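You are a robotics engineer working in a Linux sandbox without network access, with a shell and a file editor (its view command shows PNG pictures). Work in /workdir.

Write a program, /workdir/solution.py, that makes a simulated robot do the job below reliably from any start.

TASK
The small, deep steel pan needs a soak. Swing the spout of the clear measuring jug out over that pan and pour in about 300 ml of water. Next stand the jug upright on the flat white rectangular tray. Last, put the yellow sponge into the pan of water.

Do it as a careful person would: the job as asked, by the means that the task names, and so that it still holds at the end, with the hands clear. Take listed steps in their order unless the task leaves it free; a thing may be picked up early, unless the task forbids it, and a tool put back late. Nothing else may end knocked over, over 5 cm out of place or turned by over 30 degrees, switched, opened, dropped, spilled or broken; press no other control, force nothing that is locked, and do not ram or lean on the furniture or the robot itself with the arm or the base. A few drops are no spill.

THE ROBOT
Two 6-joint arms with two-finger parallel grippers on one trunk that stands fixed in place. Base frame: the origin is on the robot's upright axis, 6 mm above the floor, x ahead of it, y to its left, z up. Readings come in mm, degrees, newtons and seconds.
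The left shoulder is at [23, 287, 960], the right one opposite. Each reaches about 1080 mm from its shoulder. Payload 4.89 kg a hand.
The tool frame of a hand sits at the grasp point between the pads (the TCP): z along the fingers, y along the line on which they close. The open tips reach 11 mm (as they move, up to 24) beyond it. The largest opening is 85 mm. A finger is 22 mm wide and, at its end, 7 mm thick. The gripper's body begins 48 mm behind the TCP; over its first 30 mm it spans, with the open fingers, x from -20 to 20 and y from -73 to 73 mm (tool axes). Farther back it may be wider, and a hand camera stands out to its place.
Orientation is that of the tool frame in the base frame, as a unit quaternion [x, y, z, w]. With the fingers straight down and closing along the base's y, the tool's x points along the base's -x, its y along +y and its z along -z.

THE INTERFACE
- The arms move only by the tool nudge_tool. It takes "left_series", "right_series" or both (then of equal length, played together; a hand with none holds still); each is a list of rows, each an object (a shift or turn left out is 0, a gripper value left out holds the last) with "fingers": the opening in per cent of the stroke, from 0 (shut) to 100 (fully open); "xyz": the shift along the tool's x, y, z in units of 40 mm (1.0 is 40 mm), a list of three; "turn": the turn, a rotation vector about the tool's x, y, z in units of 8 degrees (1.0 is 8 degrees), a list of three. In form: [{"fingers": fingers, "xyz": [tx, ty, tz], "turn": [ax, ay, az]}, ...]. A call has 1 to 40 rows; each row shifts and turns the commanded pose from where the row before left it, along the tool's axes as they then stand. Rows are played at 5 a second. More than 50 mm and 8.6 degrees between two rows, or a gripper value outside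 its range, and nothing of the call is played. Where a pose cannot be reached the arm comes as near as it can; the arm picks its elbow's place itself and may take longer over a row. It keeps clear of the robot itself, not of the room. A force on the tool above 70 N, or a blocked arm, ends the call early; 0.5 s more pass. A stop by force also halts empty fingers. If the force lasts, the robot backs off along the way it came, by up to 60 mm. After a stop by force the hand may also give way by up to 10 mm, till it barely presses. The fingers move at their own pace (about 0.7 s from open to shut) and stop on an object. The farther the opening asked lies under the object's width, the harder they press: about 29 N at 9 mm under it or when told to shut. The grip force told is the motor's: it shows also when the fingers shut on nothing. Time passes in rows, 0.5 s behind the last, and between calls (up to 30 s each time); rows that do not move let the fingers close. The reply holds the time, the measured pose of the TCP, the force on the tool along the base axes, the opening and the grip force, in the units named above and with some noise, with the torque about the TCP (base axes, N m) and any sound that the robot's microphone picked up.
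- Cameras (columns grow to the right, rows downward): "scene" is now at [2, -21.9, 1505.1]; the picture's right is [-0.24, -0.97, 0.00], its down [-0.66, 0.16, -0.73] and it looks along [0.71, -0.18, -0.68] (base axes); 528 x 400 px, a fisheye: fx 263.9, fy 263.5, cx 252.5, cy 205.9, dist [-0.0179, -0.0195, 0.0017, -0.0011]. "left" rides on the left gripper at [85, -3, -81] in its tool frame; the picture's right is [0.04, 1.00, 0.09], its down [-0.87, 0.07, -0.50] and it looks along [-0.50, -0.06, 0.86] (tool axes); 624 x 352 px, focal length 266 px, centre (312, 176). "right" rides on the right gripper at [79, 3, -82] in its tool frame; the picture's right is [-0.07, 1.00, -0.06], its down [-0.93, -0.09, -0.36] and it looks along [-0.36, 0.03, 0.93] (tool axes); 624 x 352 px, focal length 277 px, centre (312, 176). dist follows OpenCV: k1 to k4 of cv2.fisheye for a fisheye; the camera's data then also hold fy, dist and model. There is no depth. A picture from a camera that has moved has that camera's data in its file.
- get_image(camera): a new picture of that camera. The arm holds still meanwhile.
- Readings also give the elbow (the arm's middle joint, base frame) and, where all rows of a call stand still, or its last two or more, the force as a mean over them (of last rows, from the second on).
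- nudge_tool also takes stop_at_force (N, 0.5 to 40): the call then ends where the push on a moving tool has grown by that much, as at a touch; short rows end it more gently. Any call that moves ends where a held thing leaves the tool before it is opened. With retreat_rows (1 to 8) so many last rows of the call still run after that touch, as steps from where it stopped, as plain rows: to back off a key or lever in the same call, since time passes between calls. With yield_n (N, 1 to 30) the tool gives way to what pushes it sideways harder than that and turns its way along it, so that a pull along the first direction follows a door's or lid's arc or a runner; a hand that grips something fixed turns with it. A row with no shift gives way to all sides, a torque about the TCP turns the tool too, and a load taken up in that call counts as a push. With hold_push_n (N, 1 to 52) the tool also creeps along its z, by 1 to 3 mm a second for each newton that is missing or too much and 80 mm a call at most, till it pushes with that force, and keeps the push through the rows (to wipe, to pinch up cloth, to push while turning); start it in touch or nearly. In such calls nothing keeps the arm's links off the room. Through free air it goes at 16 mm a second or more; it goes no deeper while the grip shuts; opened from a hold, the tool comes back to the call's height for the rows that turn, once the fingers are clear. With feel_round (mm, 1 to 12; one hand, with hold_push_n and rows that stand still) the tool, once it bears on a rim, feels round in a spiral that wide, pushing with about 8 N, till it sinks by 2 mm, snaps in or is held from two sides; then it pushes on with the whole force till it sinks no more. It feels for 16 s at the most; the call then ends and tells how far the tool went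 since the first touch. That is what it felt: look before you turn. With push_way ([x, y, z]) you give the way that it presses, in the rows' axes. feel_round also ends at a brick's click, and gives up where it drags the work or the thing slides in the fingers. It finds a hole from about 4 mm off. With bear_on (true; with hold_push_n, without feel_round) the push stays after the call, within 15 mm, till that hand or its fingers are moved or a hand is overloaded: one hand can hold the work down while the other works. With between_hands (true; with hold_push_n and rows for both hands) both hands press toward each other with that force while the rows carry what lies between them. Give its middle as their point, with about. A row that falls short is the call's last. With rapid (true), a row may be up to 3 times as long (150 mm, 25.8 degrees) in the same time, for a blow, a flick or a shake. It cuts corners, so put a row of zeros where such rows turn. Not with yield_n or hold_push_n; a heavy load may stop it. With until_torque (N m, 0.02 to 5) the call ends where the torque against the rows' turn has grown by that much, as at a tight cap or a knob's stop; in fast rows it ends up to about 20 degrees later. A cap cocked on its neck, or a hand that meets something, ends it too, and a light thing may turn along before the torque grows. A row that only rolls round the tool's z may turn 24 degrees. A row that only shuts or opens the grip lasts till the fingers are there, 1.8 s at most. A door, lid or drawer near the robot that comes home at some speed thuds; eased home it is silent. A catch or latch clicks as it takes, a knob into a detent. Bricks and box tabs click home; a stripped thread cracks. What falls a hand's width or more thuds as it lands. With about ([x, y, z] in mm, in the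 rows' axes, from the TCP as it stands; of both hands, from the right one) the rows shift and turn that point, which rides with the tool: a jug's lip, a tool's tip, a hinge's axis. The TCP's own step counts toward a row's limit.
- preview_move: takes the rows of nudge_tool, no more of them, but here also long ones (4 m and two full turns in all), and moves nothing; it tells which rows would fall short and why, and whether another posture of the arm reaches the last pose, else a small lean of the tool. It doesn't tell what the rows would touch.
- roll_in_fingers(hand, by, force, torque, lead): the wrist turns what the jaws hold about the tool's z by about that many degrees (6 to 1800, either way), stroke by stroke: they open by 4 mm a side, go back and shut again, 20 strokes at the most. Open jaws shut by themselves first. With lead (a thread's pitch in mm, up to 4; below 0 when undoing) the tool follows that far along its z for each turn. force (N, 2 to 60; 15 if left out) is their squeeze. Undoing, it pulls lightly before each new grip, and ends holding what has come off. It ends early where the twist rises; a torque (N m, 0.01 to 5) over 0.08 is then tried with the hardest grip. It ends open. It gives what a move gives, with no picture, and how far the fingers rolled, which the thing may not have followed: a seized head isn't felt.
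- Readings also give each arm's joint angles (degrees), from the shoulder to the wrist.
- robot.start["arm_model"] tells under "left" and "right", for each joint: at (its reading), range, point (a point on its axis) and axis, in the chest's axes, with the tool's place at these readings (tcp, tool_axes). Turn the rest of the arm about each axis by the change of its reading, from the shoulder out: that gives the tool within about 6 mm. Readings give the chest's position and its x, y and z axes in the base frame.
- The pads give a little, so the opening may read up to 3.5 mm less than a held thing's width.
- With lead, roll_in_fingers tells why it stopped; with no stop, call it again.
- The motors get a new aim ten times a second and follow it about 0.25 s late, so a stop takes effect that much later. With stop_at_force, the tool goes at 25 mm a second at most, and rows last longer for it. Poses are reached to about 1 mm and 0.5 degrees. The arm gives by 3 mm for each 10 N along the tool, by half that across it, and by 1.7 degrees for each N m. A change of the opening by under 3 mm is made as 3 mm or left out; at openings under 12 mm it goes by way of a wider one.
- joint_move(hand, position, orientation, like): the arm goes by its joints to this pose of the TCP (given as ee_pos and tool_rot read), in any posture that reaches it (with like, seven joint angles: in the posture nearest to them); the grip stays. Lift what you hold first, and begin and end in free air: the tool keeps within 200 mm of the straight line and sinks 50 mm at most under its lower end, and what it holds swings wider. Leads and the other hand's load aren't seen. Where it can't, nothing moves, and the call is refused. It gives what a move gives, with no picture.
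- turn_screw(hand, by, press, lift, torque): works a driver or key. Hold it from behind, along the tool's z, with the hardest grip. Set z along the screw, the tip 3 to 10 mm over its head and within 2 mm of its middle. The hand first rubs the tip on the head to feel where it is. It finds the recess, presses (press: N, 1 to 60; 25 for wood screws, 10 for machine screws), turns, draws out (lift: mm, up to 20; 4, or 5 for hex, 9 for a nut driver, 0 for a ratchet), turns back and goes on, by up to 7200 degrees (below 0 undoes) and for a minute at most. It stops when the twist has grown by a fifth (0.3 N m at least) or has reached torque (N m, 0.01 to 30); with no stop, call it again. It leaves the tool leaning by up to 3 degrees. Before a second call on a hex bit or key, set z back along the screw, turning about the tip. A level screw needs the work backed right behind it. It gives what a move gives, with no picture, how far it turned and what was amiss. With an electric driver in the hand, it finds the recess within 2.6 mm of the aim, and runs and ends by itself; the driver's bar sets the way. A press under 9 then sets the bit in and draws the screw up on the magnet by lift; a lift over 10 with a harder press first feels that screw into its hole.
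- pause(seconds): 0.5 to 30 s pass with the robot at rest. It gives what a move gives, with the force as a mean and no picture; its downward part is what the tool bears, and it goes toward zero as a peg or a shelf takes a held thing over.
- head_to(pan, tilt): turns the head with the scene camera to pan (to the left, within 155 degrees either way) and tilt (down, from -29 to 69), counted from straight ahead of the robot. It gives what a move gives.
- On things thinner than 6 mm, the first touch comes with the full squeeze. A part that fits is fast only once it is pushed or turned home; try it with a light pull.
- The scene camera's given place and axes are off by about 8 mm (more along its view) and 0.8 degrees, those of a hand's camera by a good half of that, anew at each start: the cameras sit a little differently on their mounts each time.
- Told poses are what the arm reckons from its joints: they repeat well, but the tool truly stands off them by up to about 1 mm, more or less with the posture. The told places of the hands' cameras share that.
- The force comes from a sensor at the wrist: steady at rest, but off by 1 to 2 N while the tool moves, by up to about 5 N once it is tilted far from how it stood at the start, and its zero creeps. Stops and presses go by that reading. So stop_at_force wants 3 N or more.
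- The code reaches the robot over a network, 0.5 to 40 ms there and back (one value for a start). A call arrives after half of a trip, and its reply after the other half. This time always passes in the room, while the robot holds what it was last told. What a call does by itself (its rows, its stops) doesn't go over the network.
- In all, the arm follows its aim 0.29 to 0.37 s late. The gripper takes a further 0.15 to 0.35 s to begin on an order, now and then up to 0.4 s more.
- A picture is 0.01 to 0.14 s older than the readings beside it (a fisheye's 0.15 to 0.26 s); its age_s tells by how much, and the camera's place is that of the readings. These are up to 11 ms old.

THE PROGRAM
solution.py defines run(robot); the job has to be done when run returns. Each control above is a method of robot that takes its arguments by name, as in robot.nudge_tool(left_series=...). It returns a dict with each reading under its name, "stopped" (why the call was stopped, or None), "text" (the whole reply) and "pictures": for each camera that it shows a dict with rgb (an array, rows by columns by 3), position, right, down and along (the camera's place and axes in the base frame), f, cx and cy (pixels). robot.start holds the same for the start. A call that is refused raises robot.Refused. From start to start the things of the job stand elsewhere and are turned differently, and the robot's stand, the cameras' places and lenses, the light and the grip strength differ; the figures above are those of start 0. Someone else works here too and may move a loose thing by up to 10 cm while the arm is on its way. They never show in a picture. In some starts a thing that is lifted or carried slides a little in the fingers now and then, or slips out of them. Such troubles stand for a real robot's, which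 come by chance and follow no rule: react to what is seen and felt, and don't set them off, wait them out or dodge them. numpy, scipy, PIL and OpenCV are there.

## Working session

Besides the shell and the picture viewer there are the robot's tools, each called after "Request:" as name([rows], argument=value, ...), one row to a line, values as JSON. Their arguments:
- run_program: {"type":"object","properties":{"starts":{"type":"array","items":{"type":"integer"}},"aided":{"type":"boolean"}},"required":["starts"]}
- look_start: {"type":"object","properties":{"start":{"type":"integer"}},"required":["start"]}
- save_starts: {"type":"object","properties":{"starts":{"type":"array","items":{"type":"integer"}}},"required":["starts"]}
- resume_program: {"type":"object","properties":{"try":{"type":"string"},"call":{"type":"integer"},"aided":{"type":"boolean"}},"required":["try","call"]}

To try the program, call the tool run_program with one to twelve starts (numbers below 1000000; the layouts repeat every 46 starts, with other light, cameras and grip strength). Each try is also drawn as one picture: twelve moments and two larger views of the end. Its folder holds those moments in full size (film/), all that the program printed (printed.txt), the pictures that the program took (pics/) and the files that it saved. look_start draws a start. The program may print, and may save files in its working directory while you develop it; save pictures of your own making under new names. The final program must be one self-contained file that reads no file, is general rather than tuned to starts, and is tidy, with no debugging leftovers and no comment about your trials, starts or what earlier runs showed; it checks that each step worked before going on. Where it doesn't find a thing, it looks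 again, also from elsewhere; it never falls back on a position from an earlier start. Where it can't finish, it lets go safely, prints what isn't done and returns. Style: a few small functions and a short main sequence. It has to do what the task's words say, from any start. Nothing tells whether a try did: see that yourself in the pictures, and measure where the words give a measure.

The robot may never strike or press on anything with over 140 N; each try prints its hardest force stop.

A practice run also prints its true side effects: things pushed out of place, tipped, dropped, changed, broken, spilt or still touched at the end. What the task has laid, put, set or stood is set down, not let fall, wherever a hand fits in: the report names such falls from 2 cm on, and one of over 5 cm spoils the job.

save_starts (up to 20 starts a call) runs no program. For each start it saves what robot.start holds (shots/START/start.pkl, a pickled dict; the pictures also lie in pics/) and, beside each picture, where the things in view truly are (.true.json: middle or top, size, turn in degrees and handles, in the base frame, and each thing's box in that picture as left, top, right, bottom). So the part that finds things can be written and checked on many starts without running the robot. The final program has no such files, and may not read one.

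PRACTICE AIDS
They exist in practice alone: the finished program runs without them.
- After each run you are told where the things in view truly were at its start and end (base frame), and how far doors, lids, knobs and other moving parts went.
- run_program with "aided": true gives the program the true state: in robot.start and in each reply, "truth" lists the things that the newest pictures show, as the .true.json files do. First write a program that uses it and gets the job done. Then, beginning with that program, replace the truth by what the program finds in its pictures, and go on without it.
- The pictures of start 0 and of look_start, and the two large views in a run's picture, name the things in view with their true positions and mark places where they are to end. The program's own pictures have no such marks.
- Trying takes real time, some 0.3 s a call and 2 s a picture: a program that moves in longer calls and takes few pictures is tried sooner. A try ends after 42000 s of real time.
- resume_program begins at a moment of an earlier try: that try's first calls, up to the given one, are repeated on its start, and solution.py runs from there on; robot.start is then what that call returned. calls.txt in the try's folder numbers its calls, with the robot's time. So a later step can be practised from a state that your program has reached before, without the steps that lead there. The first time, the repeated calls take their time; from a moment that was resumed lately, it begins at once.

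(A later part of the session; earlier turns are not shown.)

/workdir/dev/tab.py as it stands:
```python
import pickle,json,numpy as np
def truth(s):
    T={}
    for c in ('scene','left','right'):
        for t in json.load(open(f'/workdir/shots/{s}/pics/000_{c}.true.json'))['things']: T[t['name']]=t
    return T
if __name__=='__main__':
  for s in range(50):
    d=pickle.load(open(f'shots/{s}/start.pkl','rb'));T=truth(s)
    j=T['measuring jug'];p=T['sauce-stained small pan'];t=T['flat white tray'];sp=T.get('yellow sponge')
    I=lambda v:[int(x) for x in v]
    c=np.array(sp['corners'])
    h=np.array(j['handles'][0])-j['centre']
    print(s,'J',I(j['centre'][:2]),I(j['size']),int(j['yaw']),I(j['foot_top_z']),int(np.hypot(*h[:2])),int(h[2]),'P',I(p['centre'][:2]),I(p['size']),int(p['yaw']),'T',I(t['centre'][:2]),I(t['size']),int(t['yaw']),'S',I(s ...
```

```bash
cd /workdir; cat src/c_see.py
```

```text
# ---------------------------------------------------------------- seeing

def camera_pose(picture):
    axes = np.column_stack([picture["right"], picture["down"], picture["along"]])
    return pose(picture["position"], Rotation.from_matrix(axes).as_matrix())


class View:
    """A picture with its camera, its colours and the directions of its edges, however faint."""

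    def __init__(self, picture, lens_shift=(0, 0, 0)):
        self.picture, self.pose = picture, camera_pose(picture) @ pose(lens_shift)
        self.fisheye = picture.get("model") == "fisheye"
        opponents = np.array([[1, 1, 1], [3, -3, 0], [1.5, 1.5, -3]]) / 3      # light, red, yellow
        colour = (np.log(picture["rgb"] + 15.0) @ opponents.T).astype(np.float32)
        self.colour = cv2.GaussianBlur(colour - np.median(colour, axis=(0, 1)), (0, 0), 0.7)
        slope = cv2.Sobel(self.colour, -1, 1, 0) + 1j * cv2.Sobel(self.colour, -1, 0, 1)
        slope /= np.median(np.abs(slope), axis=(0, 1)) + 0.004
        field = (slope ** 2).sum(-1) / ((np.abs(slope) ** 2).sum(-1) + NOISE)
        field = np.dstack([field.real, field.imag]).astype(np.float32)
        self.edges = {blur: cv2.GaussianBlur(field, (0, 0), blur) for blur in (1, 2, 4)}

    def project(self, points):
        """Pixels, as complex numbers, of points in the camera's frame."""
        lens, side, depth = self.picture, points[..., 0] + 1j * points[..., 1], points[..., 2]
        if not self.fisheye:
            return lens["f"] * side / np.maximum(depth, 1) + complex(lens["cx"] - 0.5, lens["cy"] - 0.5)
        off_axis = np.abs(side) + 1e-6
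        angle = np.arctan2(off_axis, depth)
        side *= angle * np.polyval([*lens["dist"][::-1], 1], angle ** 2) / off_axis
        return lens["f"] * side.real + lens["cx"] + 1j * (lens["fy"] * side.imag + lens["cy"])

    def pixels(self, frames, points):
        return self.project(apply((np.linalg.inv(self.pose) @ frames).astype(np.float32), np.float32(points)))

    def support(self, frames, segments, blur):
        """How well the picture's edges run along short segments (..., 2, 3) given in these frames."""
        a, b = (self.pixels(frames, segments[..., end, :]) for end in (0, 1))
        length = np.abs(b - a) + 1e-6
        way, weight = ((b - a) / length) ** 2, np.minimum(length, np.median(length, -1, keepdims=True))
        field = sample(self.edges[blur], (a + b) / 2)
        return np.average(-field[..., 0] * way.real - field[..., 1] * way.imag, -1, weight)

    def share(self, frames, shape, height, tint):
        """The share of a level ring's points that show a tint."""
        colours = sample(self.colour, self.pixels(frames, ring(shape, height, 12)[:, 0]))
        return np.clip(3 - 2 * (np.abs(colours - tint[0]) / tint[1]).max(-1), 0, 1).mean(-1)

    def stands_out(self, frames, shape, height, tint):
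        """Near 1 where a level face shows a tint and its surroundings don't."""
        return (self.share(frames, np.subtract(shape, 14), height, tint)
                * (1 - self.share(frames, np.add(shape, 40), height, tint) ** 2))


NOISE = 10
WATER = np.array([[0.2, -0.065, -0.045], [0.6, 0.035, 0.055]])    # tints: light, red, yellow, and their play
STEEL = np.array([[-0.4, 0.1, 0.15], [1.3, 0.2, 0.25]])
WHITE = np.array([[0.8, -0.03, -0.05], [0.55, 0.08, 0.1]])
YELLOW = np.array([[0.4, 0.04, 0.35], [0.55, 0.1, 0.15]])


def sample(image, pixels):
    return cv2.remap(image, np.float32(pixels.real), np.float32(pixels.imag), cv2.INTER_LINEAR)


def strokes(corners, count):
    """A line through corners, cut into segments of one length."""
    corners = np.asarray(corners, float)
    along = np.cumsum([0, *np.linalg.norm(np.diff(corners, axis=0), axis=1)])
    points = np.column_stack([np.interp(np.linspace(0, along[-1], count + 1), along, c) for c in corners.T])
    return np.stack([points[:-1], points[1:]], 1)


def ring(shape, height, count):
    """Segments round a level rounded rectangle."""
    way = heading(np.arange(2.5, 363, 5))
    return strokes(np.sign(way) * np.subtract(shape, shape[2]) + way * shape[2] + UP * height, count)


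def both_sides(segments):
    return np.concatenate([segments, segments * [1, -1, 1]])


def climb(score, guess, spread, steps, seeds, blur):
    """The values within spread of a guess that score best. steps: rows that each move a pixel's worth."""
    dice = np.random.default_rng(0)
    values = guess + spread * dice.uniform(-1, 1, (seeds, len(guess)))
    values[0] = guess
    scores = np.concatenate([score(part, blur) for part in np.array_split(values, seeds // 2000 + 1)])
    for keep, size in zip(np.geomspace(300, 1, 20).astype(int), np.geomspace(blur, 0.2, 20)):
        values = values[np.argsort(-scores)[:keep], None]
        trials = values + size * dice.normal(size=(keep, 10 + 600 // keep, len(guess))) @ steps
        leaps = np.where(dice.integers(len(guess), size=trials.shape[:2] + (1,)) == np.arange(len(guess)),
                         guess + spread * dice.uniform(-1, 1, trials.shape), values)
        trials[:, ::3], trials[:, :1] = leaps[:, ::3], values
        trials = np.clip(trials, guess - spread, guess + spread)
        scores = score(trials.reshape(-1, len(guess)), 4 if size > 2.5 else 2 if size > 1.2 else 1).reshape(keep, -1)
        values, scores = trials[np.arange(keep), scores.argmax(1)], scores.max(1)
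    return values[0], scores[0]


PADS = both_sides(np.concatenate([          # edges of the open fingers' pads in the tool frame
    strokes([[7.3, 42.6, 11], [-7.3, 42.6, 11], [-11, 42.6, 7.6], [-11, 42.6, -26.3]], 18),
    strokes([[11, 43.9, -26.3], [11, 43.9, 7.6]], 8), strokes([[11, 49, -26.3], [11, 49, 7.6]], 8),
    strokes([[11, 43.5, 7.6], [11, 48, 7.6]], 6), strokes([[11, 44.5, -26.3], [11, 48, -26.3]], 6)]))


def lens_error(picture, mount):
    """How far a hand's camera sits from its told place, judged by the open fingers in its picture."""
    view = View(picture)
    return climb(lambda shifts, blur: view.support(view.pose @ pose(-shifts) @ np.linalg.inv(mount), PADS, blur),
                 np.zeros(3), np.array([18, 18, 28]), np.diag([0.4, 0.4, 0.8]), 6000, 4)


def eye_in(frames, view):
    return np.einsum("nji,nj->ni", frames[:, :3, :3], view.pose[:3, 3] - frames[:, :3, 3])[:, None, None]


def near_side(segments, eye):
    """A ring's segments, with those that face away from the eye shrunk to nothing."""
    outward = np.cross(segments[:, 1:] - segments[:, :1], UP)
    return np.where(dot(eye - segments[:, :1], outward)[..., None] > 0, segments, segments[:, :1])


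def flanks(middle, thick, wide, eye):
    """The two sides, as the eye sees them, of an oval tube along segments in the x-z plane."""
    across = np.cross(middle[:, 1:] - middle[:, :1], [0, 1, 0])
    across /= np.linalg.norm(across, axis=-1, keepdims=True)
    seen = dot(eye - middle, across) / thick + 1j * eye[..., 1] / wide
    sides = [(1 + sign * np.sqrt(np.maximum(np.abs(seen) ** 2 - 1, 0))) * seen / np.maximum(np.abs(seen), 1) ** 2
             for sign in (1j, -1j)]
    return [middle + (thick * side.real)[..., None] * across + (wide * side.imag)[..., None] * [0, 1, 0]
            for side in sides]


def joined(count, *parts):
    return np.concatenate([np.broadcast_to(part, (count, *part.shape[-3:])) for part in parts], 1, dtype=np.float32)


def bore(height):
    return np.interp(height, [0, JUG_HEIGHT], JUG_BORE)


def jug_match(view, places, blur):
    """The fifth value of these places is the water level."""
    frames, level = place_pose(places[:, :4]), places[:, 4, None, None, None]
    eye, circle, angle = eye_in(frames, view), ring((1, 1, 1), 0, 24), np.arange(0.0, 361, 5)
    rim = heading(angle) * (JUG_RIM - 1.2 + 11 * np.exp(-((angle - 180) / 18) ** 2))[:, None] + UP * JUG_HEIGHT
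    axis = strokes([UP * 5, UP * 135], 10)
    wall = bore(axis[..., 2]) + 1.2
    body = joined(len(places), strokes(rim, 40), circle * (JUG_FOOT - 1.2) + UP * 4.5,
                  circle * (bore(level) - 0.3) + UP * level, *flanks(axis, wall, wall, eye))
    handle = joined(len(places), *flanks(strokes(HANDLE, 18), 5, 11.5, eye),
                    strokes([[101.5, -9, 120], [101.5, 9, 120]], 3), strokes(rim[31:42], 8))
    tinted = view.stands_out(frames, [JUG_FOOT] * 3, level.mean(), WATER) if view.fisheye else 1
    return tinted * (0.7 * view.support(frames, body, blur) + 0.3 * view.support(frames, handle, blur))


def pan_match(view, places, blur):
    frames = place_pose(places)
    foot = near_side(ring(PAN_FOOT, 2, 24), eye_in(frames, view))
    return view.support(frames, joined(
        len(places), ring(PAN_FLANGE, PAN_HEIGHT, 40), ring(PAN_MOUTH, PAN_HEIGHT, 40), foot), blur) * view.share(frames, PAN_FOOT, PAN_HEIGHT, STEEL)


def tray_match(view, places, blur):
    frames = place_pose(places)
    return view.support(frames, ring(TRAY_EDGE, TRAY_HEIGHT, 60), blur) * view.share(frames, np.subtract(TRAY_EDGE, 14), 0, WHITE)


def sponge_match(view, places, blur):
    frames = place_pose(places)
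    foot = near_side(ring(SPONGE_TOP, 2, 30), eye_in(frames, view))
    edges = view.support(frames, joined(len(places), ring(SPONGE_TOP, SPONGE_HEIGHT - 1, 30), foot), blur)
    return (0.3 + 0.7 * edges) * view.stands_out(frames, SPONGE_TOP, SPONGE_HEIGHT, YELLOW)


def mug_match(view, places, blur):
    return view.support(place_pose(places), ring([MUG_RADIUS] * 3, MUG_HEIGHT, 24), blur)


MATCH = {"tray": tray_match, "sponge": sponge_match, "pan": pan_match, "jug": jug_match, "mug": mug_match}
SURE = {"tray": 0.28, "sponge": 0.35, "pan": 0.33, "jug": 0.2, "mug": 0.52}      # least score of a real sighting


def locate(views, name, guess, spread, taken=()):
    """The thing's best place within spread of a guess, away from places taken, and how well it matches."""
    def score(places, blur):
        free = np.prod([np.linalg.norm(places[:, :2] - place[:2], axis=1) > 75 for place in taken], 0)
        return free * np.mean([MATCH[name](view, places, blur) for view in views], 0)

    ray = guess[:3] - views[0].pose[:3, 3]
    pixel = np.linalg.norm(ray) / views[0].picture["f"]
    steps = np.eye(len(guess)) * pixel
    steps[2, :3] = ray / np.linalg.norm(ray) * 2 * pixel * (spread[2] > 0)
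    seeds = int(np.clip(3 * (spread[0] / pixel) ** 2, 3000, 60000))
    return climb(score, guess, np.array(spread[:len(guess)]), steps, seeds, 4 if pixel < 2 else 2)


def has_moved(view, name, place):
    """Whether the view shows the thing clearly better elsewhere than at its place."""
    here = locate([view], name, place, [7, 7, 0, 5, 0])[1]
    return locate([view], name, place, [110, 110, 0, 45, 0])[1] > max(SURE[name], here + 0.1)
```

```bash
cd /workdir; cat src/d_plan.py
```

```text
# ---------------------------------------------------------------- planning

Plan = namedtuple("Plan", "score side hold goal")   # hold: the tool's pose in the held thing's frame
BACK_OFF = pose([0, 0, -65])
CLING = 0.6                                         # extra tilt that it takes to get water over the lip
SLIDE = 20                                          # the jug may slide till its handle hangs on a finger


def look_pose(hand, target, distance, aside, steepest, table):
    """The steepest pose in reach that aims the hand's camera at a point."""
    for pitch in range(steepest, 40, -5):
        axes = tool_axes(bearing(target - arm_base(hand.side)) + aside, pitch)
        goal = pose(target - axes @ (hand.mount @ [0, -0.12 * distance, distance, 1])[:3], axes)
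        if leeway(hand.side, goal[None], table + JUG_HEIGHT / 2) > 6:
            return goal
    raise Trouble("no hand can look there")


def water(level, tilt=0):
    """Millilitres in the jug when the water stands at this level on the spout's side."""
    z, x = np.meshgrid(np.arange(JUG_FLOOR, JUG_HEIGHT), np.arange(0.5 - JUG_RIM, JUG_RIM))
    wet = np.clip(level - (x - SPOUT[0]) * np.tan(np.radians(tilt)) - z, 0, 1)
    return (wet * 2 * np.sqrt(np.maximum(bore(z) ** 2 - x ** 2, 0))).sum() / 1000


def tilt_that_leaves(millilitres):
    tilts = np.arange(FULL_TILT, READY_TILT, -1)
    return np.interp(millilitres, [water(JUG_HEIGHT, tilt - CLING) for tilt in tilts], tilts)


def handle_holds():
    """Grips on the handle's bar from either side, one finger between bar and jug."""
    for way, camera_up, pitch in product((90, -90), (False, True), (30, 38, 46)):
        axes = tool_axes(way, pitch, camera_up)
        yield pose(np.array([HANDLE_OUT, 0, 105 - 0.45 * pitch]) - 13 * axes[:, 2], axes)


def free_of(things, points, margin):
    """Whether points keep clear of round things (x, y, radius), seen from above."""
    return all(np.linalg.norm(points[..., :2] - thing[:2], axis=-1).min() > thing[2] + margin
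               for thing in things)


def stand_leeway(side, hold, place, crockery):
    """Leeway for taking or leaving the jug where it stands."""
    grip = place_pose(place[:4]) @ hold
    path = np.array([raised(grip @ BACK_OFF, CARRY_HEIGHT), grip @ BACK_OFF, grip,
                     raised(grip, CARRY_HEIGHT)])
    camera_low = lowest(grip, CAMERA_BALL) < place[2] + CARRY_HEIGHT
    if camera_low and not free_of(crockery, apply(path, CAMERA_BALL[:, :3]), 35):
        return -99
    return leeway(side, path, place[2])


def lifted(place):
    return np.array([place[0], place[1], place[2] + CARRY_HEIGHT, place[3], 0])


def carry_route(side, hold, start, goal, table):
    """Leeway and jug places for carrying it, turned whichever way round suits the arm."""
    turn = wrap(goal[3] - start[3])
    routes = []
    for swing in (turn, turn - np.copysign(360, turn)):
        places = np.linspace(start, [*goal[:3], start[3] + swing, goal[4]], 25)
        routes.append((leeway(side, place_pose(places) @ hold, table), places))
    return max(routes, key=lambda route: route[0])


def pour_places(pan, yaw, tilts):
    """Jug places that keep the spout low over the pan's mouth and the body clear of its flange."""
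    ray = pan[:3] - 22 * heading(bearing(pan)) + np.arange(60.0)[:, None] * heading(yaw)
    well_inside = outside(apply(np.linalg.inv(place_pose(pan)), ray), PAN_MOUTH) < -50
    spout = ray[well_inside][-1] + UP * PAN_HEIGHT
    body = np.vstack([heading(np.arange(0.0, 360, 12)) * np.interp(z, [0, JUG_HEIGHT], [JUG_FOOT, JUG_RIM])
                      + UP * z for z in np.linspace(-SLIDE, JUG_HEIGHT, 34)] + [SPOUT, SPOUT - UP * SLIDE])
    places = []
    for tilt in tilts:
        axes = place_pose([0, 0, 0, yaw, tilt])[:3, :3]
        foot = spout - axes @ SPOUT
        points = apply(np.linalg.inv(place_pose(pan)) @ pose(foot, axes), body)
        floor = np.clip(PAN_HEIGHT + 24 - 2 * outside(points, PAN_FLANGE), 50, PAN_HEIGHT + 12)
        floor = np.maximum(floor, CARRY_HEIGHT - SLIDE - 5 * (tilt - READY_TILT))
        places.append([*(foot + UP * (floor - points[:, 2]).max()), yaw, tilt])
    return np.array(places)


def pour_options(pan):
    return [pour_places(pan, yaw, np.linspace(READY_TILT, FULL_TILT, 6)) for yaw in range(0, 360, 10)]


def pour_leeway(side, hold, places, pan):
    """Leeway for a pour; jug and hand must not reach out past the pan, where a wall may be."""
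    jugs = place_pose(places)
    parts = [(apply(jugs, np.array([[0, 0, 0], [0, 0, JUG_HEIGHT]])), JUG_RIM),
             (apply(jugs @ hold, np.vstack([HAND_BALLS, CAMERA_BALL])[:, :3]), 40)]
    limit = np.linalg.norm(pan[:2]) + 70
    if any(np.linalg.norm(points[..., :2], axis=-1).max() + size > limit for points, size in parts):
        return -99
    return leeway(side, jugs @ hold, pan[2])


def best_goal(side, hold, start, goals, table):
    """Of (leeway, place) goals, the one with most leeway on the way there and least turning."""
    plans = []
    for room, goal in goals:
        if room > 0:
            way, places = carry_route(side, hold, start, goal, table)
            if way > 0:
                plans.append(Plan(min(room, way, 25) - abs(places[-1, 3] - start[3]) / 60, side, hold, goal))
    return best(plans)


def best(plans):
    return max((plan for plan in plans if plan), key=lambda plan: plan.score, default=None)


def plan_pour(side, hold, start, pan, options, room=99):
    goals = [(min(room, pour_leeway(side, hold, places, pan)), places[0]) for places in options]
    return best_goal(side, hold, start, goals, pan[2])


def plan_stand(side, hold, start, spot, crockery, yaws=range(0, 360, 15)):
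    places = [np.array([*spot[:3], yaw]) for yaw in yaws]
    goals = [(stand_leeway(side, hold, place, crockery), lifted(place)) for place in places
             if free_of(crockery, place[:3] + heading(place[3]) * HANDLE_OUT, 10)]
    return best_goal(side, hold, start, goals, spot[2])


def jug_grips(jug, crockery):
    for side, hold in product(SIDES, handle_holds()):
        room = stand_leeway(side, hold, jug, crockery)
        if room > 0:
            yield room, side, hold


def plan_jug(jug, pan, tray, crockery, options):
    """The best grip that does both the pour and the move to the tray."""
    plans = [plan_pour(side, hold, lifted(jug), pan, options, room)
             for room, side, hold in jug_grips(jug, crockery)]
    for plan in sorted(filter(None, plans), key=lambda plan: -plan.score):
        if plan.score > 2 and plan_stand(plan.side, plan.hold, plan.goal, tray, crockery):
            return plan
    return None


def plan_turn(jug, pan, tray, crockery, options):
    """A grip that turns the jug where it stands, so that another grip can pour."""
    plans = []
    for yaw in range(0, 360, 20):
        later = plan_jug(np.array([*jug[:3], yaw]), pan, tray, crockery, options)
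        for room, side, hold in jug_grips(jug, crockery) if later else ():
            plan = plan_stand(side, hold, lifted(jug), jug, crockery, [yaw])
            plans.append(plan and plan._replace(score=min(plan.score, room, later.score)))
    return best(plans)


def pan_clearance(frames, hold, pan):
    """Room between the pan and the sponge at these poses, or the gripper once it has opened."""
    half = [[x, y, z] for x in (-11, 11) for y, z in ((50, 16), (68, -26), (72, -40), (73, -55), (73, -80))]
    half += [[x, 20, z] for x, z in ((-58, -79), (-58, -118), (-20, -48), (20, -48), (90, -78), (102, -100))]
    gripper = apply(hold, np.vstack([half, np.multiply(half, [1, -1, 1])]))
    corners = list(product(*[(-size, size) for size in SPONGE_TOP[:2]], (0, SPONGE_HEIGHT)))
    points = apply(np.linalg.inv(place_pose(pan)) @ frames, np.vstack([gripper, corners]))
    depth = PAN_HEIGHT - points[..., 2]
    return np.maximum(-outside(points, PAN_MOUTH) - 0.07 * depth, -depth).min(-1)


def plan_dip(side, hold, start, pan, jug):
    """The held sponge's poses from the rim down into the pan, as low and level as the reach allows."""
    swing, ahead, tilt, spare = (grid.ravel() for grid in np.meshgrid(
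        np.arange(-60, 61, 5), (-12, -6, 0, 8, 16), np.arange(0, 49, 6), (5, 11, 17)))
    yaw = start[3] + swing
    near_edge = pan[:2] + heading(yaw)[:, :2] * (ahead - SPONGE_TOP[0])[:, None]
    over = np.column_stack([near_edge, pan[2] + PAN_HEIGHT + 14 + 0 * spare, yaw, tilt * 1.3 + 3])
    down = np.column_stack([near_edge, pan[2] + spare, yaw, tilt])
    frames = np.array([place_pose(places) for places in np.linspace(over, down, 4)]) @ pose([SPONGE_TOP[0], 0, 0])
    first = solve_arm(side, np.array([raised(place_pose(start) @ hold, up) for up in (0, CARRY_HEIGHT)]))[0]
    last = solve_arm(side, frames @ hold)[0]
    room = np.minimum(joint_room(last).min(0), joint_room(first).min())
    past_jug = jug_clearance(side, frames @ hold, jug).min(0)
    score = (np.minimum(room, 10) / 2 + 2 * np.minimum(pan_clearance(frames[-1], hold, pan), 8)
             + np.minimum(past_jug, 15) / 2
             - (frames[-1, :, 2, 3] - pan[2]) / 2 - spare / 4 - np.abs(swing) / 100)
    score[(room <= 0) | (past_jug < 0) | (np.abs(last[0] - first[1]).max(-1) > 150)] = -np.inf
    pick = score.argmax()
    return Plan(score[pick], side, hold, frames[:, pick]) if np.isfinite(score[pick]) else None


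def plan_sponge(sponge, pan, jug):
    """The best grip across the sponge's width. The fingers may close a little askew: it turns to them."""
    plans = []
    for side, camera_up, pitch, ahead in product(SIDES, (False, True), (86, 78, 72, 64, 56), (0, 20, 35)):
        hold = pose([ahead, 0, SPONGE_HEIGHT - 2], tool_axes(0, pitch, camera_up))
        for skew in (0, -8, 8, -16, 16) if camera_up else (0,):
            start = np.array([*sponge[:3], bearing(sponge) + wrap(sponge[3] - bearing(sponge), 180) + skew])
            grip = place_pose([start]) @ hold
            if leeway(side, grip, pan[2] - 30) > 0 and jug_clearance(side, grip, jug) > 5:
                plan = plan_dip(side, hold, start, pan, jug)
                plans.append(plan and Plan(plan.score - abs(skew) / 5 - ahead / 15, side, hold, start))
    return best(plans)
```

```bash
cd /workdir; cat src/e_steps.py
```

```text
# ---------------------------------------------------------------- finding

LOOK = {"tray": (0, 400), "sponge": (35, 320), "pan": (80, 350), "jug": (100, 300)}     # aim's height, distance


class Bench:
    """The robot's hands and what it knows of the things on the table."""

    def __init__(self, robot):
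        self.robot, self.hands = robot, {side: Hand(robot, side) for side in SIDES}
        self.table, self.owed = TABLE_GUESS, POUR_ML
        self.rough, self.places, self.views, self.misses, self.crockery = {}, {}, {}, {}, []
        self.glances = cycle(robot.start["head pan, tilt"][0] + np.array([0, 20, -20, 45, -45]))

    def use(self, side):
        """That hand, with the other one parked."""
        for hand in self.hands.values():
            if hand.side != side:
                hand.park(self.table)
        return self.hands.get(side)

    def nearest_hand(self, *names):
        return self.use(min(SIDES, key=lambda side: max(
            np.linalg.norm(self.rough[name][:3] - arm_base(side)) for name in names)))

    def scene(self):
        return View(self.robot.get_image(camera="scene")["pictures"]["scene"])

    def survey(self):
        """Rough places from the head camera, which looks another way each time."""
        self.use(None)
        way = next(self.glances)
        self.robot.head_to(pan=float(way), tilt=40)
        view, guess = self.scene(), np.array([*750 * heading(way)[:2], self.table, 0])
        for name, other in (("tray", None), ("sponge", None), ("pan", "tray"), ("jug", "pan")):
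            taken = [place for place in (self.rough.get(other), self.misses.pop(name, None)) if place is not None]
            start = np.append(guess, 55) if name == "jug" else guess
            self.rough[name] = locate([view], name, start, [550, 550, 0, 180, 25], taken)[0]

    def find(self, hand, name, guess=None):
        """A thing's exact place, once two close looks from different sides agree on it."""
        place, views = np.array(self.rough[name] if guess is None else guess), []
        (height, distance), play = LOOK[name], 25 if name == "pan" else 4
        for aside, steepest in ((0, 100), (12, 80), (-12, 90), (0, 70), (0, 100)):
            place[2], place[4:] = self.table, 55
            hand.travel(look_pose(hand, place[:3] + UP * height, distance, aside, steepest, self.table),
                        self.table, OPEN)
            views = [hand.look(), *views[:1]]
            seen, _ = locate(views, name, place, [120, 120, play, 180, 45])
            if min(MATCH[name](view, seen[None], 1)[0] for view in views) > SURE[name]:
                if len(views) == 2:
                    self.places[name], self.views[name] = seen, views
                    return seen
                place = seen
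        self.misses[name] = place
        raise Trouble(f"the {name} was not found")

    def find_crockery(self):
        """Note the pan and the mugs round the jug, as (x, y, radius)."""
        self.crockery = [np.append(self.places["pan"][:2], 115)]
        for view in self.views["jug"]:
            taken = [self.places["jug"][:4]]
            for _ in range(3):
                mug, score = locate([view], "mug", taken[0], [330, 330, 0, 0], taken)
                taken.append(mug)
                if score > SURE["mug"]:
                    self.crockery.append(np.append(mug[:2], MUG_RADIUS + 30))

    def check_unmoved(self, name):
        if has_moved(self.scene(), name, self.rough[name]):
            raise Trouble(f"the {name} was moved")


# ---------------------------------------------------------------- handling

def carry(hand, goal, table):
    hand.follow(place_pose(carry_route(hand.side, hand.hold, hand.load(), goal, table)[1]) @ hand.hold, 22, 5)


def lift(hand, hold, origin):
    grip, hand.hold, hand.origin = hand.aim, hold, origin
    hand.follow([raised(grip, 15)], 4)
    hand.follow([raised(grip, CARRY_HEIGHT)], 20)


def withdraw(hand):
    """Open the fingers, draw them back and rise."""
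    hand.hold = None
    hand.grip(HANDLE_OPENING if hand.read("gripper_width") < HANDLE_OPENING + 3 else OPEN)
    hand.follow([hand.aim @ BACK_OFF], 10)
    hand.follow([within_reach(hand.side, raised(hand.aim, CARRY_HEIGHT))])


def set_down(hand, place):
    """Carry the load to a place, lower it till it touches and let go."""
    carry(hand, lifted(place), place[2])
    grip = place_pose(place[:4]) @ hand.hold
    hand.follow([raised(grip, 42)], 20)
    hand.follow([raised(grip, -2)], 1.2, touch=4)
    withdraw(hand)


def take_jug(bench, plan):
    hand, jug = bench.use(plan.side), bench.places["jug"]
    aside = pose([2, 0, 0]) @ plan.hold                 # keeps the inner finger off the jug's wall
    before = place_pose(jug[:4]) @ aside @ BACK_OFF
    hand.travel(raised(before, CARRY_HEIGHT), bench.table, OPEN)
    views = [look_again(hand, "jug", jug)]
    hand.creep(before, HANDLE_OPENING)
    views = [look_again(hand, "jug", jug), *views, *bench.views["jug"]]
    jug = bench.places["jug"] = locate(views, "jug", jug, [7, 7, 3, 5, 12])[0]
    hand.follow([place_pose(jug[:4]) @ aside @ BACK_OFF], 5)
    hand.creep(place_pose(jug[:4]) @ aside)
    hand.play([place_pose(jug[:4]) @ plan.hold] * 2, HANDLE_THICKNESS + 6)
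    if abs(hand.grip(0) - HANDLE_THICKNESS) > 3:
        raise Trouble("the fingers missed the handle")
    lift(hand, plan.hold, jug)
    return hand


def look_again(hand, name, place):
    view = hand.look()
    if has_moved(view, name, place):
        raise Trouble(f"the {name} was moved")
    return view


def jug_in_hand(bench):
    """The hand that holds the jug. If none does, find the things and take it, after turning it if need be."""
    for hand in bench.hands.values():
        if hand.hold is not None:
            return hand
    bench.survey()
    hand = bench.nearest_hand("pan", "jug")
    pan = bench.find(hand, "pan")
    bench.table = pan[2]
    tray, jug = bench.find(hand, "tray"), bench.places.pop("jug", None)
    options = pour_options(pan)
    for _ in range(3):
        jug = bench.find(hand, "jug", jug)
        bench.find_crockery()
        plan = plan_jug(jug, pan, tray, bench.crockery, options)
        if plan:
            return take_jug(bench, plan)
        plan = needed(plan_turn(jug, pan, tray, bench.crockery, options), "the jug's handle")
        hand = take_jug(bench, plan)
        set_down(hand, [*jug[:3], plan.goal[3]])
    raise Trouble("the jug could not be turned for pouring")


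def needed(plan, what):
    if not plan:
        raise Trouble(f"{what} is out of reach")
    return plan


def take_sponge(bench):
    bench.survey()
    hand = bench.nearest_hand("pan", "sponge")
    pan, sponge = bench.find(hand, "pan"), bench.find(hand, "sponge", bench.places.pop("sponge", None))
    plan = needed(plan_sponge(sponge, pan, bench.places["jug"]), "the sponge")
    hand, grip = bench.use(plan.side), place_pose(plan.goal) @ plan.hold
    hand.travel(raised(grip, CARRY_HEIGHT + 25), bench.table, OPEN)
    look_again(hand, "sponge", sponge)
    hand.follow([raised(grip, 50)], 25)
    look_again(hand, "sponge", sponge)
    hand.creep(grip)
    hand.grip(SPONGE_SQUEEZED)
    if hand.read("finger_force") < 2:
        raise Trouble("the fingers missed the sponge")
    lift(hand, plan.hold, plan.goal)
    return hand


# ---------------------------------------------------------------- the job

def pour_water(bench):
    """pour the water into the pan"""
    hand = jug_in_hand(bench)
    pan, level = bench.places["pan"], bench.places["jug"][4]
    bench.check_unmoved("pan")
    ready = needed(plan_pour(hand.side, hand.hold, hand.load(), pan, pour_options(pan)), "the pan").goal
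    carry(hand, ready, bench.table)
    weight = hand.weigh()
    bench.check_unmoved("pan")
    tilts = np.linspace(READY_TILT, tilt_that_leaves(water(level) - bench.owed), 24)
    path = place_pose(pour_places(pan, ready[3], tilts)) @ hand.hold
    dry = tilts <= max(READY_TILT, tilt_that_leaves(water(level)) - 9)
    hand.follow(path[dry], 15, 2.5)
    hand.follow(path[~dry], 10, 0.7, ease=False)
    bench.robot.pause(seconds=2)
    hand.follow(path[::-1], 15, 3)
    bench.owed -= weight - hand.weigh()
    if bench.owed > 110:
        raise Trouble("too little water ran out")


def stand_jug(bench):
    """stand the jug on the tray"""
    hand = jug_in_hand(bench)
    tray = bench.places["tray"]
    bench.check_unmoved("tray")
    goal = needed(plan_stand(hand.side, hand.hold, hand.load(), tray, bench.crockery), "the tray").goal
    carry(hand, goal, bench.table)
    bench.check_unmoved("tray")
    set_down(hand, [*tray[:2], bench.table, goal[3]])
    bench.places["jug"] = goal
    jug = bench.find(hand, "jug", goal)
    tray, _ = locate(bench.views["jug"], "tray", tray, [110, 110, 0, 45])
    if outside(apply(np.linalg.inv(place_pose(tray)), jug[:3]), TRAY_EDGE) > -JUG_FOOT - 10:
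        raise Trouble("the jug stands on the tray's edge")


def soak_sponge(bench):
    """put the sponge into the pan"""
    hand = take_sponge(bench)
    pan, jug = bench.places["pan"], bench.places["jug"]
    dip = needed(plan_dip(hand.side, hand.hold, hand.origin, pan, jug), "the pan").goal @ hand.hold
    over = within_reach(hand.side, raised(dip[0], 20))
    hand.follow([over], 25, 5)
    look_again(hand, "pan", pan)
    hand.follow(dip, 5, touch=5)
    if gap(hand.aim, dip[-1])[0] > 25:
        raise Trouble("the hand touched the pan")
    hand.grip(2 * SPONGE_TOP[1] + 6)
    hand.hold = None
    hand.follow([*dip[-2::-1], over], 12)
    pan = bench.find(hand, "pan", pan)
    if max(locate([view], "sponge", pan + [0, 0, 8, 0], [25, 25, 8, 90])[1]
           for view in bench.views["pan"]) < SURE["sponge"] / 2:
        raise Trouble("the sponge is not in the pan")


def let_go(bench):
    """Put back what a hand holds, and take the hands up out of the way."""
    for hand in bench.hands.values():
        if hand.hold is not None:
            hand.follow([raised(hand.aim, max(0, bench.table + CARRY_HEIGHT + 20 - hand.load()[2]))], 15)
            set_down(hand, hand.origin)
        elif hand.aim[2, 3] < bench.table + JUG_HEIGHT + 40:
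            withdraw(hand)
    bench.use(None)


def succeeds(bench, step):
    try:
        step(bench)
    except (Trouble, bench.robot.Refused) as trouble:
        print(f"Trouble: {trouble}.")
        return False
    return True


def run(robot):
    bench = Bench(robot)
    steps, troubles = [pour_water, stand_jug, soak_sponge], 0
    while steps and troubles < 7:
        if succeeds(bench, steps[0]):
            steps.pop(0)
        else:
            troubles += 1
            succeeds(bench, let_go)
    succeeds(bench, let_go)
    print("Not done: " + "; ".join(step.__doc__ for step in steps) + "." if steps else "Done.")
```

```bash
cd /workdir; cat dev/t19.py; echo ------; cat dev/fake.py; echo -----; cat dev/spy.py; echo ----; cat dev/stub.py
```

```text
from fake import *
def tool_axes2(way,pitch,camera_up=False):
    return Rotation.from_euler("ZYZ",np.stack(np.broadcast_arrays(way,pitch+90,180*camera_up),-1),degrees=True).as_matrix()
def clearance(frames,hold,pan):
    half=[[x,y,z] for x in (-11,11) for y,z in ((50,16),(68,-26),(72,-40),(73,-55),(73,-80))]
    half+=[[x,20,z] for x,z in ((-58,-79),(-58,-98),(-58,-118),(-39,-79),(-20,-48),(-20,-64),(20,-48),(20,-64),(45,-78),(68,-78),(90,-78),(102,-100))]
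    g=apply(hold,np.vstack([half,np.multiply(half,[1,-1,1])]))
    c=np.array(list(product(*[(-s,s) for s in SPONGE_TOP[:2]],(0,SPONGE_HEIGHT))))
    P=apply(np.linalg.inv(place_pose(pan))@frames,np.concatenate([g,np.broadcast_to(c,(len(g),8,3))],1))
    d=PAN_HEIGHT-P[...,2]
    return np.maximum(-outside(P,PAN_MOUTH)-0.07*d,-d).min(-1)
def moves(v,up,sponge,pan):
    pitch,ahead,skew,x,y,spare,swing,tilt,more=v.T;z=0*x
    hold=pose(np.column_stack([ahead,z,z+33]),tool_axes2(0,pitch,up))
    yaw=bearing(sponge)+wrap(sponge[3]-bearing(sponge),180)
    start=place_pose(np.column_stack([sponge[:3]+z[:,None],yaw+skew]))
    dip=[place_pose(np.column_stack([pan[0]+x,pan[1]+y,pan[2]+9+spare*(1-k)+k*(PAN_HEIGHT+10)+SPONGE_TOP[0]*np.abs(np.sin(np.radians(tilt+k*more))),yaw+swing,tilt+k*more])) for k in (1,.66,.33,0)]
    return hold,np.array([start,raised(start,100),*dip])
def plan(sponge,pan,jug):
    out=[]
    for side,up in product(SIDES,(False,True)):
        def score(v,blur,tell=False):
            hold,F=moves(v,up,sponge,pan);J,L=solve_arm(side,F@hold)
            m=np.array([joint_room(J).min(0)-4,clearance(F[3:],hold,pan).min(0)-7,jug_clearance(side,F@hold,jug).min(0)-8,L[...,2].min((0,2))-pan[2]-112,lowest(F[0]@hold,CAMERA_BALL)-pan[2]-15])
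            fall=(F[-1]@[0,0,17,1])[:,2]-pan[2]-26
            if tell: return m[:,0],fall
            return 10*np.minimum(m,0).sum(0)+0.2*np.minimum(m,10).sum(0)-fall-np.abs(v[:,2])/5-np.abs(v[:,1])/20-np.abs(v[:,6])/100
        v,s=climb(score,np.array([70,0,0,0,0,15,0,0,15.]),np.array([20,38,16,35,35,15,60,36,15]),np.diag([1,2,1,2,2,1,2,1,1.]),6000,4)
        out.append((s,side,up,v,*score(v[None],1,True)))
    return max(out,key=lambda o:o[0])
if __name__=='__main__':
  for s in range(46):
    T=true_places(truth(s).values());jug=np.array([*T['tray'][:3],110.]);t=time.time()
    p=plan(T['sponge'],T['pan'],jug);t=time.time()-t
    o=plan_sponge(T['sponge'],T['pan'],jug);d=plan_dip(o.side,o.hold,o.goal,T['pan'],jug)
    print(s,T['pan'][:2],'old',round((d.goal[-1]@[0,0,17,1])[2]-T['pan'][2]-26),'new',p[5],round(p[0]),*p[1:5],round(t,1))
------
# kinematic dry run: true places instead of pictures
import sys,pickle,time
for f in ('a_head','b_arm','c_see','../dev/stub','d_plan','e_steps'): exec(open(f'/workdir/src/{f}.py').read())
from tab import truth
np.set_printoptions(suppress=True,precision=0,linewidth=200)
class Fake:
    class Refused(Exception): pass
    def __init__(s,n):
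        s.start=pickle.load(open(f'/workdir/shots/{n}/start.pkl','rb'));s.r=dict(s.start);s.T=true_places(truth(n).values());s.T['jug']=np.append(s.T['jug'],58);s.rows=[];s.t=0;s.n=0
        s.F={c:pose(s.r[c+'_ee_pos'],Rotation.from_quat(s.r[c+'_tool_rot']).as_matrix()) for c in SIDES};s.held=None
    def nudge_tool(s,stop_at_force=None,**k):
        (c,rows),=k.items();c=c.split('_')[0];assert 0<len(rows)<=40;s.n+=1
        for r in rows:
            d,a=np.array(r['xyz'])*40,np.array(r['turn'])*8;assert np.linalg.norm(d)<50 and np.linalg.norm(a)<8.6
            s.F[c]=s.F[c]@pose(d,Rotation.from_rotvec(a,degrees=True).as_matrix());s.t+=.2
            if s.held: s.T[s.held[0]][:4]=place_of(s.F[c]@s.held[1])[:4]
            if 'fingers' in r:
                w=r['fingers']*.85;s.r[c+'_gripper_width']=max(10,w);s.r[c+'_finger_force']=6
                n='jug' if w<1 else 'sponge' if abs(w-SPONGE_SQUEEZED)<1 else None
                s.held=n and (n,np.linalg.inv(s.F[c])@place_pose(s.T[n][:4]))
            s.rows.append((s.n,c,dict(s.F),s.held and s.held[0],s.T['jug'].copy(),s.T['pan']))
        s.t+=.5;s.r[c+'_ee_pos']=s.F[c][:3,3];s.r[c+'_tool_rot']=Rotation.from_matrix(s.F[c][:3,:3]).as_quat();return dict(s.r)
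    def head_to(s,**k): pass
    def pause(s,**k): pass
    def get_image(s,camera): return {'pictures':{camera:None}}
View=lambda *a:None;lens_error=lambda *a:(0,1);has_moved=lambda *a:False
MATCH={n:lambda *a:[1] for n in MATCH}
def locate(v,n,g,sp,taken=()):
    if n=='mug':
        S=R.T['sponge'];d=((-190,-620),(0,-600),(0,-900))[len(taken)-1];return S[:3]+heading(S[3])*d[0]+heading(S[3]+90)*d[1],1
    return R.T[n].copy(),1
W=cycle((300,0));Hand.weigh=lambda s:next(W)
if __name__=='__main__':
    out={}
    for n in map(int,sys.argv[1:]) if sys.argv[1:] else range(46):
        R=Fake(n);t=time.time();print(n,end=' ');run(R);print('   ',round(R.t),R.n,round(time.time()-t,1));out[n]=R.rows
    pickle.dump(out,open('/tmp/rows.pkl','wb'))
-----


import pickle,sys,time
np.set_printoptions(suppress=True,precision=1,linewidth=200)
LOG=[];PER={'jug':360,'pan':180,'tray':180,'sponge':180}
class Spy:
    def __init__(s,robot):
        s.r=robot; s.start=robot.start; s.Refused=robot.Refused; s.T=true_places(robot.start.get('truth',[])); s.raw={}; s.n=0; s.last=robot.start
    def __getattr__(s,name):
        def call(**kw):
            x=getattr(s.r,name)(**kw); s.n+=1
            if 'clock' in x: s.last=x
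            extra=[l for l in x['text'].split('\n') if not l.startswith(('left_','right_','chest','head','clock','left joints','right joints','taken','stops so'))]
            extra=[l for l in extra if 'hardest' not in l and 'as much as was asked' not in l]
            if extra: print('  NOTE',s.n,extra)
            held=any(h.hold is not None or h.read('gripper_width')<50 for h in B[0].hands.values()) if B else 0
            for k,v in true_places(x.get('truth',[])).items():
                if k in s.T and np.linalg.norm(v[:2]-s.T[k][:2])>3 and 'dirty' not in k and 'cup' not in k and not(held and k in('jug','sponge')): print('  MOVED',s.n,s.last['clock'],k,s.T[k].round(),v.round())
                s.T[k]=v
            s.raw.update({t['name']:t for t in x.get('truth',[])})
            if name=='get_image':
                f=sys._getframe(2);tag=f.f_code.co_name+':'+f.f_locals.get('name','')
                LOG.append((tag,dict(x,n=s.n,T=dict(s.T),raw=dict(s.raw),width={c:s.last[c+'_gripper_width'] for c in SIDES},tool={c:pose(s.last[c+'_ee_pos'],Rotation.from_quat(s.last[c+'_tool_rot']).as_matrix()) for c in SIDES})))
            return x
        return call
B=[];_init=Bench.__init__
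def init(s,r): _init(s,r);B.append(s)
Bench.__init__=init
_locate=locate
def locate(views,name,*a):
    p,s=_locate(views,name,*a);R=B[0].robot;who=sys._getframe(1).f_code.co_name
    if name!='mug':
        e=p[:4]-R.T.get(name,0);e[3]=wrap(e[3],PER[name])
        print('  L',R.n,who,name,len(views),e,p[4:],round(s,2),[round(float(MATCH[name](v,p[None],1)[0]),2) for v in views] if len(views)>1 else '')
    return p,s
def traced(name,owner=None):
    f=getattr(owner,name) if owner else globals()[name]
    def g(*a,**k):
        r=f(*a,**k);R=B[0].robot
        print('  T',R.n,R.last['clock'],name,(r.side,round(r.score,1),r.hold[:3,3],r.hold[:3,2]*10,'up' if r.hold[2,0]>0 else 'dn',r.goal if r.goal.ndim==1 else place_of(r.goal[-1])) if isinstance(r,Plan) else r if name!='grip' else (r,float(a[0].read('finger_force')),round(a[0].aim[2,3]-B[0].table)));return r
    setattr(owner,name,g) if owner else globals().__setitem__(name,g)
traced('needed');traced('weigh',Hand);traced('grip',Hand)
_stand=stand_jug
def stand_jug(b):
    "stand"
    a=b.places.get('jug');_stand(b);print('  AMOUNT by level',round(water(a[4])-water(b.places['jug'][4])),'by weight',round(300-b.owed),'from',round(water(a[4])))
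_run=run
def run(robot):
    R=Spy(robot)
    try: _run(R)
    finally: pickle.dump(LOG,open('log.pkl','wb'));print('clock',R.last['clock'],'cpu',round(time.process_time()))
----
def true_places(things):
    out={}
    for t in things:
        n=t['name']
        if 'corners' in t:
            c=np.array(t['corners']); e=max((c[1]-c[0]+c[2]-c[3],c[2]-c[1]+c[3]-c[0]),key=np.linalg.norm)
            b=bearing(np.array(t['centre'])); out['sponge' if 'sponge' in n else n]=np.array([*t['centre'][:2],t['top_z']-35,b+wrap(bearing(e)-b,180)])
        elif 'foot_top_z' in t:
            p=np.array([*t['centre'][:2],t['foot_top_z'][0],t['yaw']],float)
            if 'jug' in n:
                p[:3]-=16.5*heading(t['yaw']); out['jug']=p
            elif 'small pan' in n: out['pan']=p
            elif 'white tray' in n: out['tray']=p
            else: out[n]=p
    return out
```

```bash
cd /workdir/dev; nproc; time python3 t19.py
```

```text
2
0 [1012.  -32.] old 12 new [17.] -12 right True [ 66. -24.  -0.  -8.  -3.  17.  34.  -0.   7.] [  0.   0.  10.  93. 112.] 4.4
1 [986. 225.] old 2 new [0.] 6 left False [ 82. -36.  -0.  -8.   1.   0.  22.   0.  13.] [  9.   0.  48. 135.  71.] 4.2
2 [1012.  170.] old 7 new [2.] 1 left True [ 67.  10.  15.  -2.   7.   0. -39.   2.  10.] [  5.   0.   8.  98. 111.] 4.3
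3 [835.  37.] old -4 new [0.] 9 left False [90. -0.  0. -2. -1.  0. -9. -0. 14.] [ 22.   5.  66. 162.  84.] 4.4
4 [943.  46.] old 2 new [0.] 5 left True [ 72.   3.   9.   1.  -6.   0. -34.  -0.  23.] [  2.   2.  18. 104. 105.] 4.3
5 [977. 114.] old 7 new [0.] 4 left True [ 70.  11.  12.  -2.  -1.   0. -35.   0.   8.] [  6.   1.  11. 107. 109.] 4.2
6 [687. 801.] old -4 new [0.] 9 left False [ 89.   1.   0.  -2.  -2.   0. -31.  -0.   3.] [ 44.   5.  65. 161.  82.] 4.4
7 [948.  60.] old 7 new [0.] 6 left False [ 82. -35.  -0.  -6.   2.   0.  -8.  -0.  30.] [ 10.   0.  48. 139.  71.] 4.2
8 [900. 100.] old -4 new [0.] 9 left False [85. -1.  0. -2. -1.  0. 18.  0. 14.] [ 12.   5.  58. 150.  76.] 4.3
9 [991.  -6.] old 23 new [12.] -8 right True [63. 36. -1. -3. -3.  0. 44. 13. 20.] [  1.   0.   9.  59. 114.] 4.3
10 [945.  49.] old 2 new [0.] 6 left False [ 83. -32.  -0. -10.   0.   0. -28.  -0.  22.] [ 10.   1.  50. 143.  72.] 4.4
11 [878.   7.] old -4 new [0.] 9 left False [84. -1.  0. -7.  2.  0.  0. -0. 12.] [ 10.   3.  54. 141.  74.] 4.4
12 [973. 227.] old -4 new [0.] 8 left False [ 84. -20.  -0.  -7.   1.   0.  -0.  -0.  29.] [ 10.   3.  53. 137.  74.] 4.4
13 [ 842. -569.] old -4 new [0.] 9 right False [89. -0.  0. -1.  1.  0. 34. -0. 18.] [ 45.   5.  88. 162.  83.] 4.4
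14 [993.  10.] old 25 new [13.] -10 left True [ 69.  27.   4.  -7.  -3.   0. -35.  15.   9.] [  0.   0.   9.  72. 109.] 4.3
15 [851.  42.] old -4 new [0.] 9 left False [ 90.  -0.  -0.   2.   1.   0. -21.  -0.  10.] [ 12.   5.  66. 150.  83.] 4.4
16 [974. -77.] old 2 new [0.] 6 right True [58. 33. -0.  1. -1.  0. 45. -0.  8.] [ 10.   1.  11.  69. 116.] 4.3
17 [949.  37.] old 2 new [0.] 3 left True [69. 13. 13. -5.  5.  0.  6.  0. 19.] [  4.   1.   9. 104. 109.] 4.4
18 [990. -72.] old 2 new [3.] 2 right True [66. 20.  0. -6.  3.  0. 39.  3.  9.] [  1.   0.  12.  86. 112.] 4.3
19 [ 916. -114.] old -4 new [0.] 8 right True [74.  3. -0. -2.  3.  0. -8.  0. 17.] [ 11.   3.  47. 124. 105.] 4.3
20 [958. 199.] old -4 new [0.] 8 left False [ 83.  -2.  -0.  -7.   4.   0. -12.  -0.  22.] [ 10.   1.  48. 137.  71.] 4.3
21 [969.   7.] old 25 new [8.] -5 left True [ 70.  24.   7.  -5.  -3.   0. -33.   9.   7.] [  0.   2.  10.  76. 109.] 4.3
22 [996.  51.] old 25 new [9.] -5 left True [ 70.  12.   6.   0.  -6.   0. -38.   9.  21.] [  0.   0.   9.  82. 109.] 4.4
23 [905. -86.] old 7 new [0.] 3 right True [ 67.   2.   8.   3.  -4.   0. -31.   0.  18.] [  0.   0.   4.  99. 111.] 4.5
24 [961. -33.] old 19 new [9.] -7 left True [ 71. -30.   9.  -2.   0.   9. -30.  -0.  14.] [  1.   0.  11. 100. 108.] 4.3
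25 [903. -49.] old -4 new [0.] 6 right True [ 65.   2.   2.   5.  -8.   0. -25.   0.  27.] [  5.   0.  10.  97. 112.] 4.4
26 [882.  90.] old -4 new [0.] 9 left False [86. -0.  0.  4. -0.  0. -5. -0. 12.] [ 15.   5.  58. 154.  78.] 4.3
27 [1021.  168.] old 12 new [5.] -2 left True [ 69.  18.   5.  -2.   6.   0. -27.   6.   7.] [  0.   2.   7.  78. 110.] 4.4
28 [948.   0.] old 12 new [2.] 3 right True [ 73. -37.   1.   0.   3.   0.  39.  -2.   6.] [  6.   0.  39. 123. 105.] 4.3
29 [944.  97.] old -4 new [0.] 7 left False [ 84. -24.  -0.  -7.   2.   0.  -9.  -0.  19.] [ 10.   3.  53. 145.  74.] 4.2
30 [933. -10.] old 7 new [0.] 3 left True [ 69.  14.   7.  -4.  -2.   0. -35.   0.  15.] [  0.   1.   8.  86. 109.] 4.2
31 [987. 183.] old 7 new [0.] 6 left False [ 83. -34.   0.  -9.   3.   0.   1.  -0.  16.] [ 10.   1.  49. 140.  72.] 4.4
32 [850. -66.] old -4 new [0.] 8 left False [ 83. -14.   0.  -5.   1.   0.  -6.   0.   9.] [ 10.   2.  50. 136.  72.] 4.4
33 [1006.   45.] old 25 new [20.] -17 left True [ 73.  28.  10.   3.  -6.   0. -35.  22.  16.] [  2.   0.  23.  73. 105.] 4.3
34 [839. -52.] old -4 new [0.] 9 left False [85. -1.  0. -6.  1.  0. -6.  0. 16.] [ 10.   4.  55. 139.  75.] 4.3
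35 [989.   3.] old 23 new [21.] -20 left True [ 74.  22.  10.   5.   5.   2. -42.  21.  13.] [  3.   0.   0.  82. 105.] 4.2
36 [988.  93.] old 7 new [1.] 3 left True [ 69.   9.   7.  -7.  -2.   0. -32.   1.  24.] [  1.   2.   9.  88. 109.] 4.3
37 [ 892. -103.] old -4 new [0.] 8 right True [66. 10.  0.  5. -1.  0. -8. -0.  6.] [ 10.   2.  10.  97. 110.] 4.4
38 [968.  -5.] old 7 new [2.] 0 right True [57. 28.  0.  7.  3.  0. 43.  2. 16.] [  0.   0.   2.  62. 117.] 4.2
39 [921.  72.] old 2 new [0.] 8 left False [ 82.  -2.  -0.  -9.   0.   0. -32.  -0.   9.] [ 10.   0.  48. 138.  71.] 4.3
40 [704. 788.] old -4 new [0.] 9 left False [ 87.   1.   0.  -0.  -0.   0. -25.   0.  21.] [ 41.   5.  52. 157.  80.] 4.2
41 [1040.  184.] old 27 new [15.] -11 left True [ 73.  15.   7.  14.  -0.   0. -25.  17.   7.] [  0.   0.  22.  76. 105.] 4.3
42 [1009.   44.] old 37 new [15.] -14 left True [ 67. -31.   9.  -1.   1.  15. -26.   0.  12.] [  0.   0.   2.  90. 111.] 4.2
43 [934. 100.] old -4 new [0.] 8 left False [ 84.  -9.   0.  -8.   1.   0. -21.   0.  16.] [ 10.   3.  55. 145.  74.] 4.4
44 [982.  60.] old 12 new [6.] -2 left True [ 72. -21.   2.  -5.  -5.   5. -26.  -1.  12.] [  0.   0.  17.  94. 107.] 4.4
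45 [1012.   88.] old 23 new [16.] -14 left True [ 69.  32.   7.   2.  -6.   0. -47.  18.  18.] [  4.   0.   4.  75. 109.] 4.3
real	5m35.787s
user	5m17.283s
sys	0m15.075s
```

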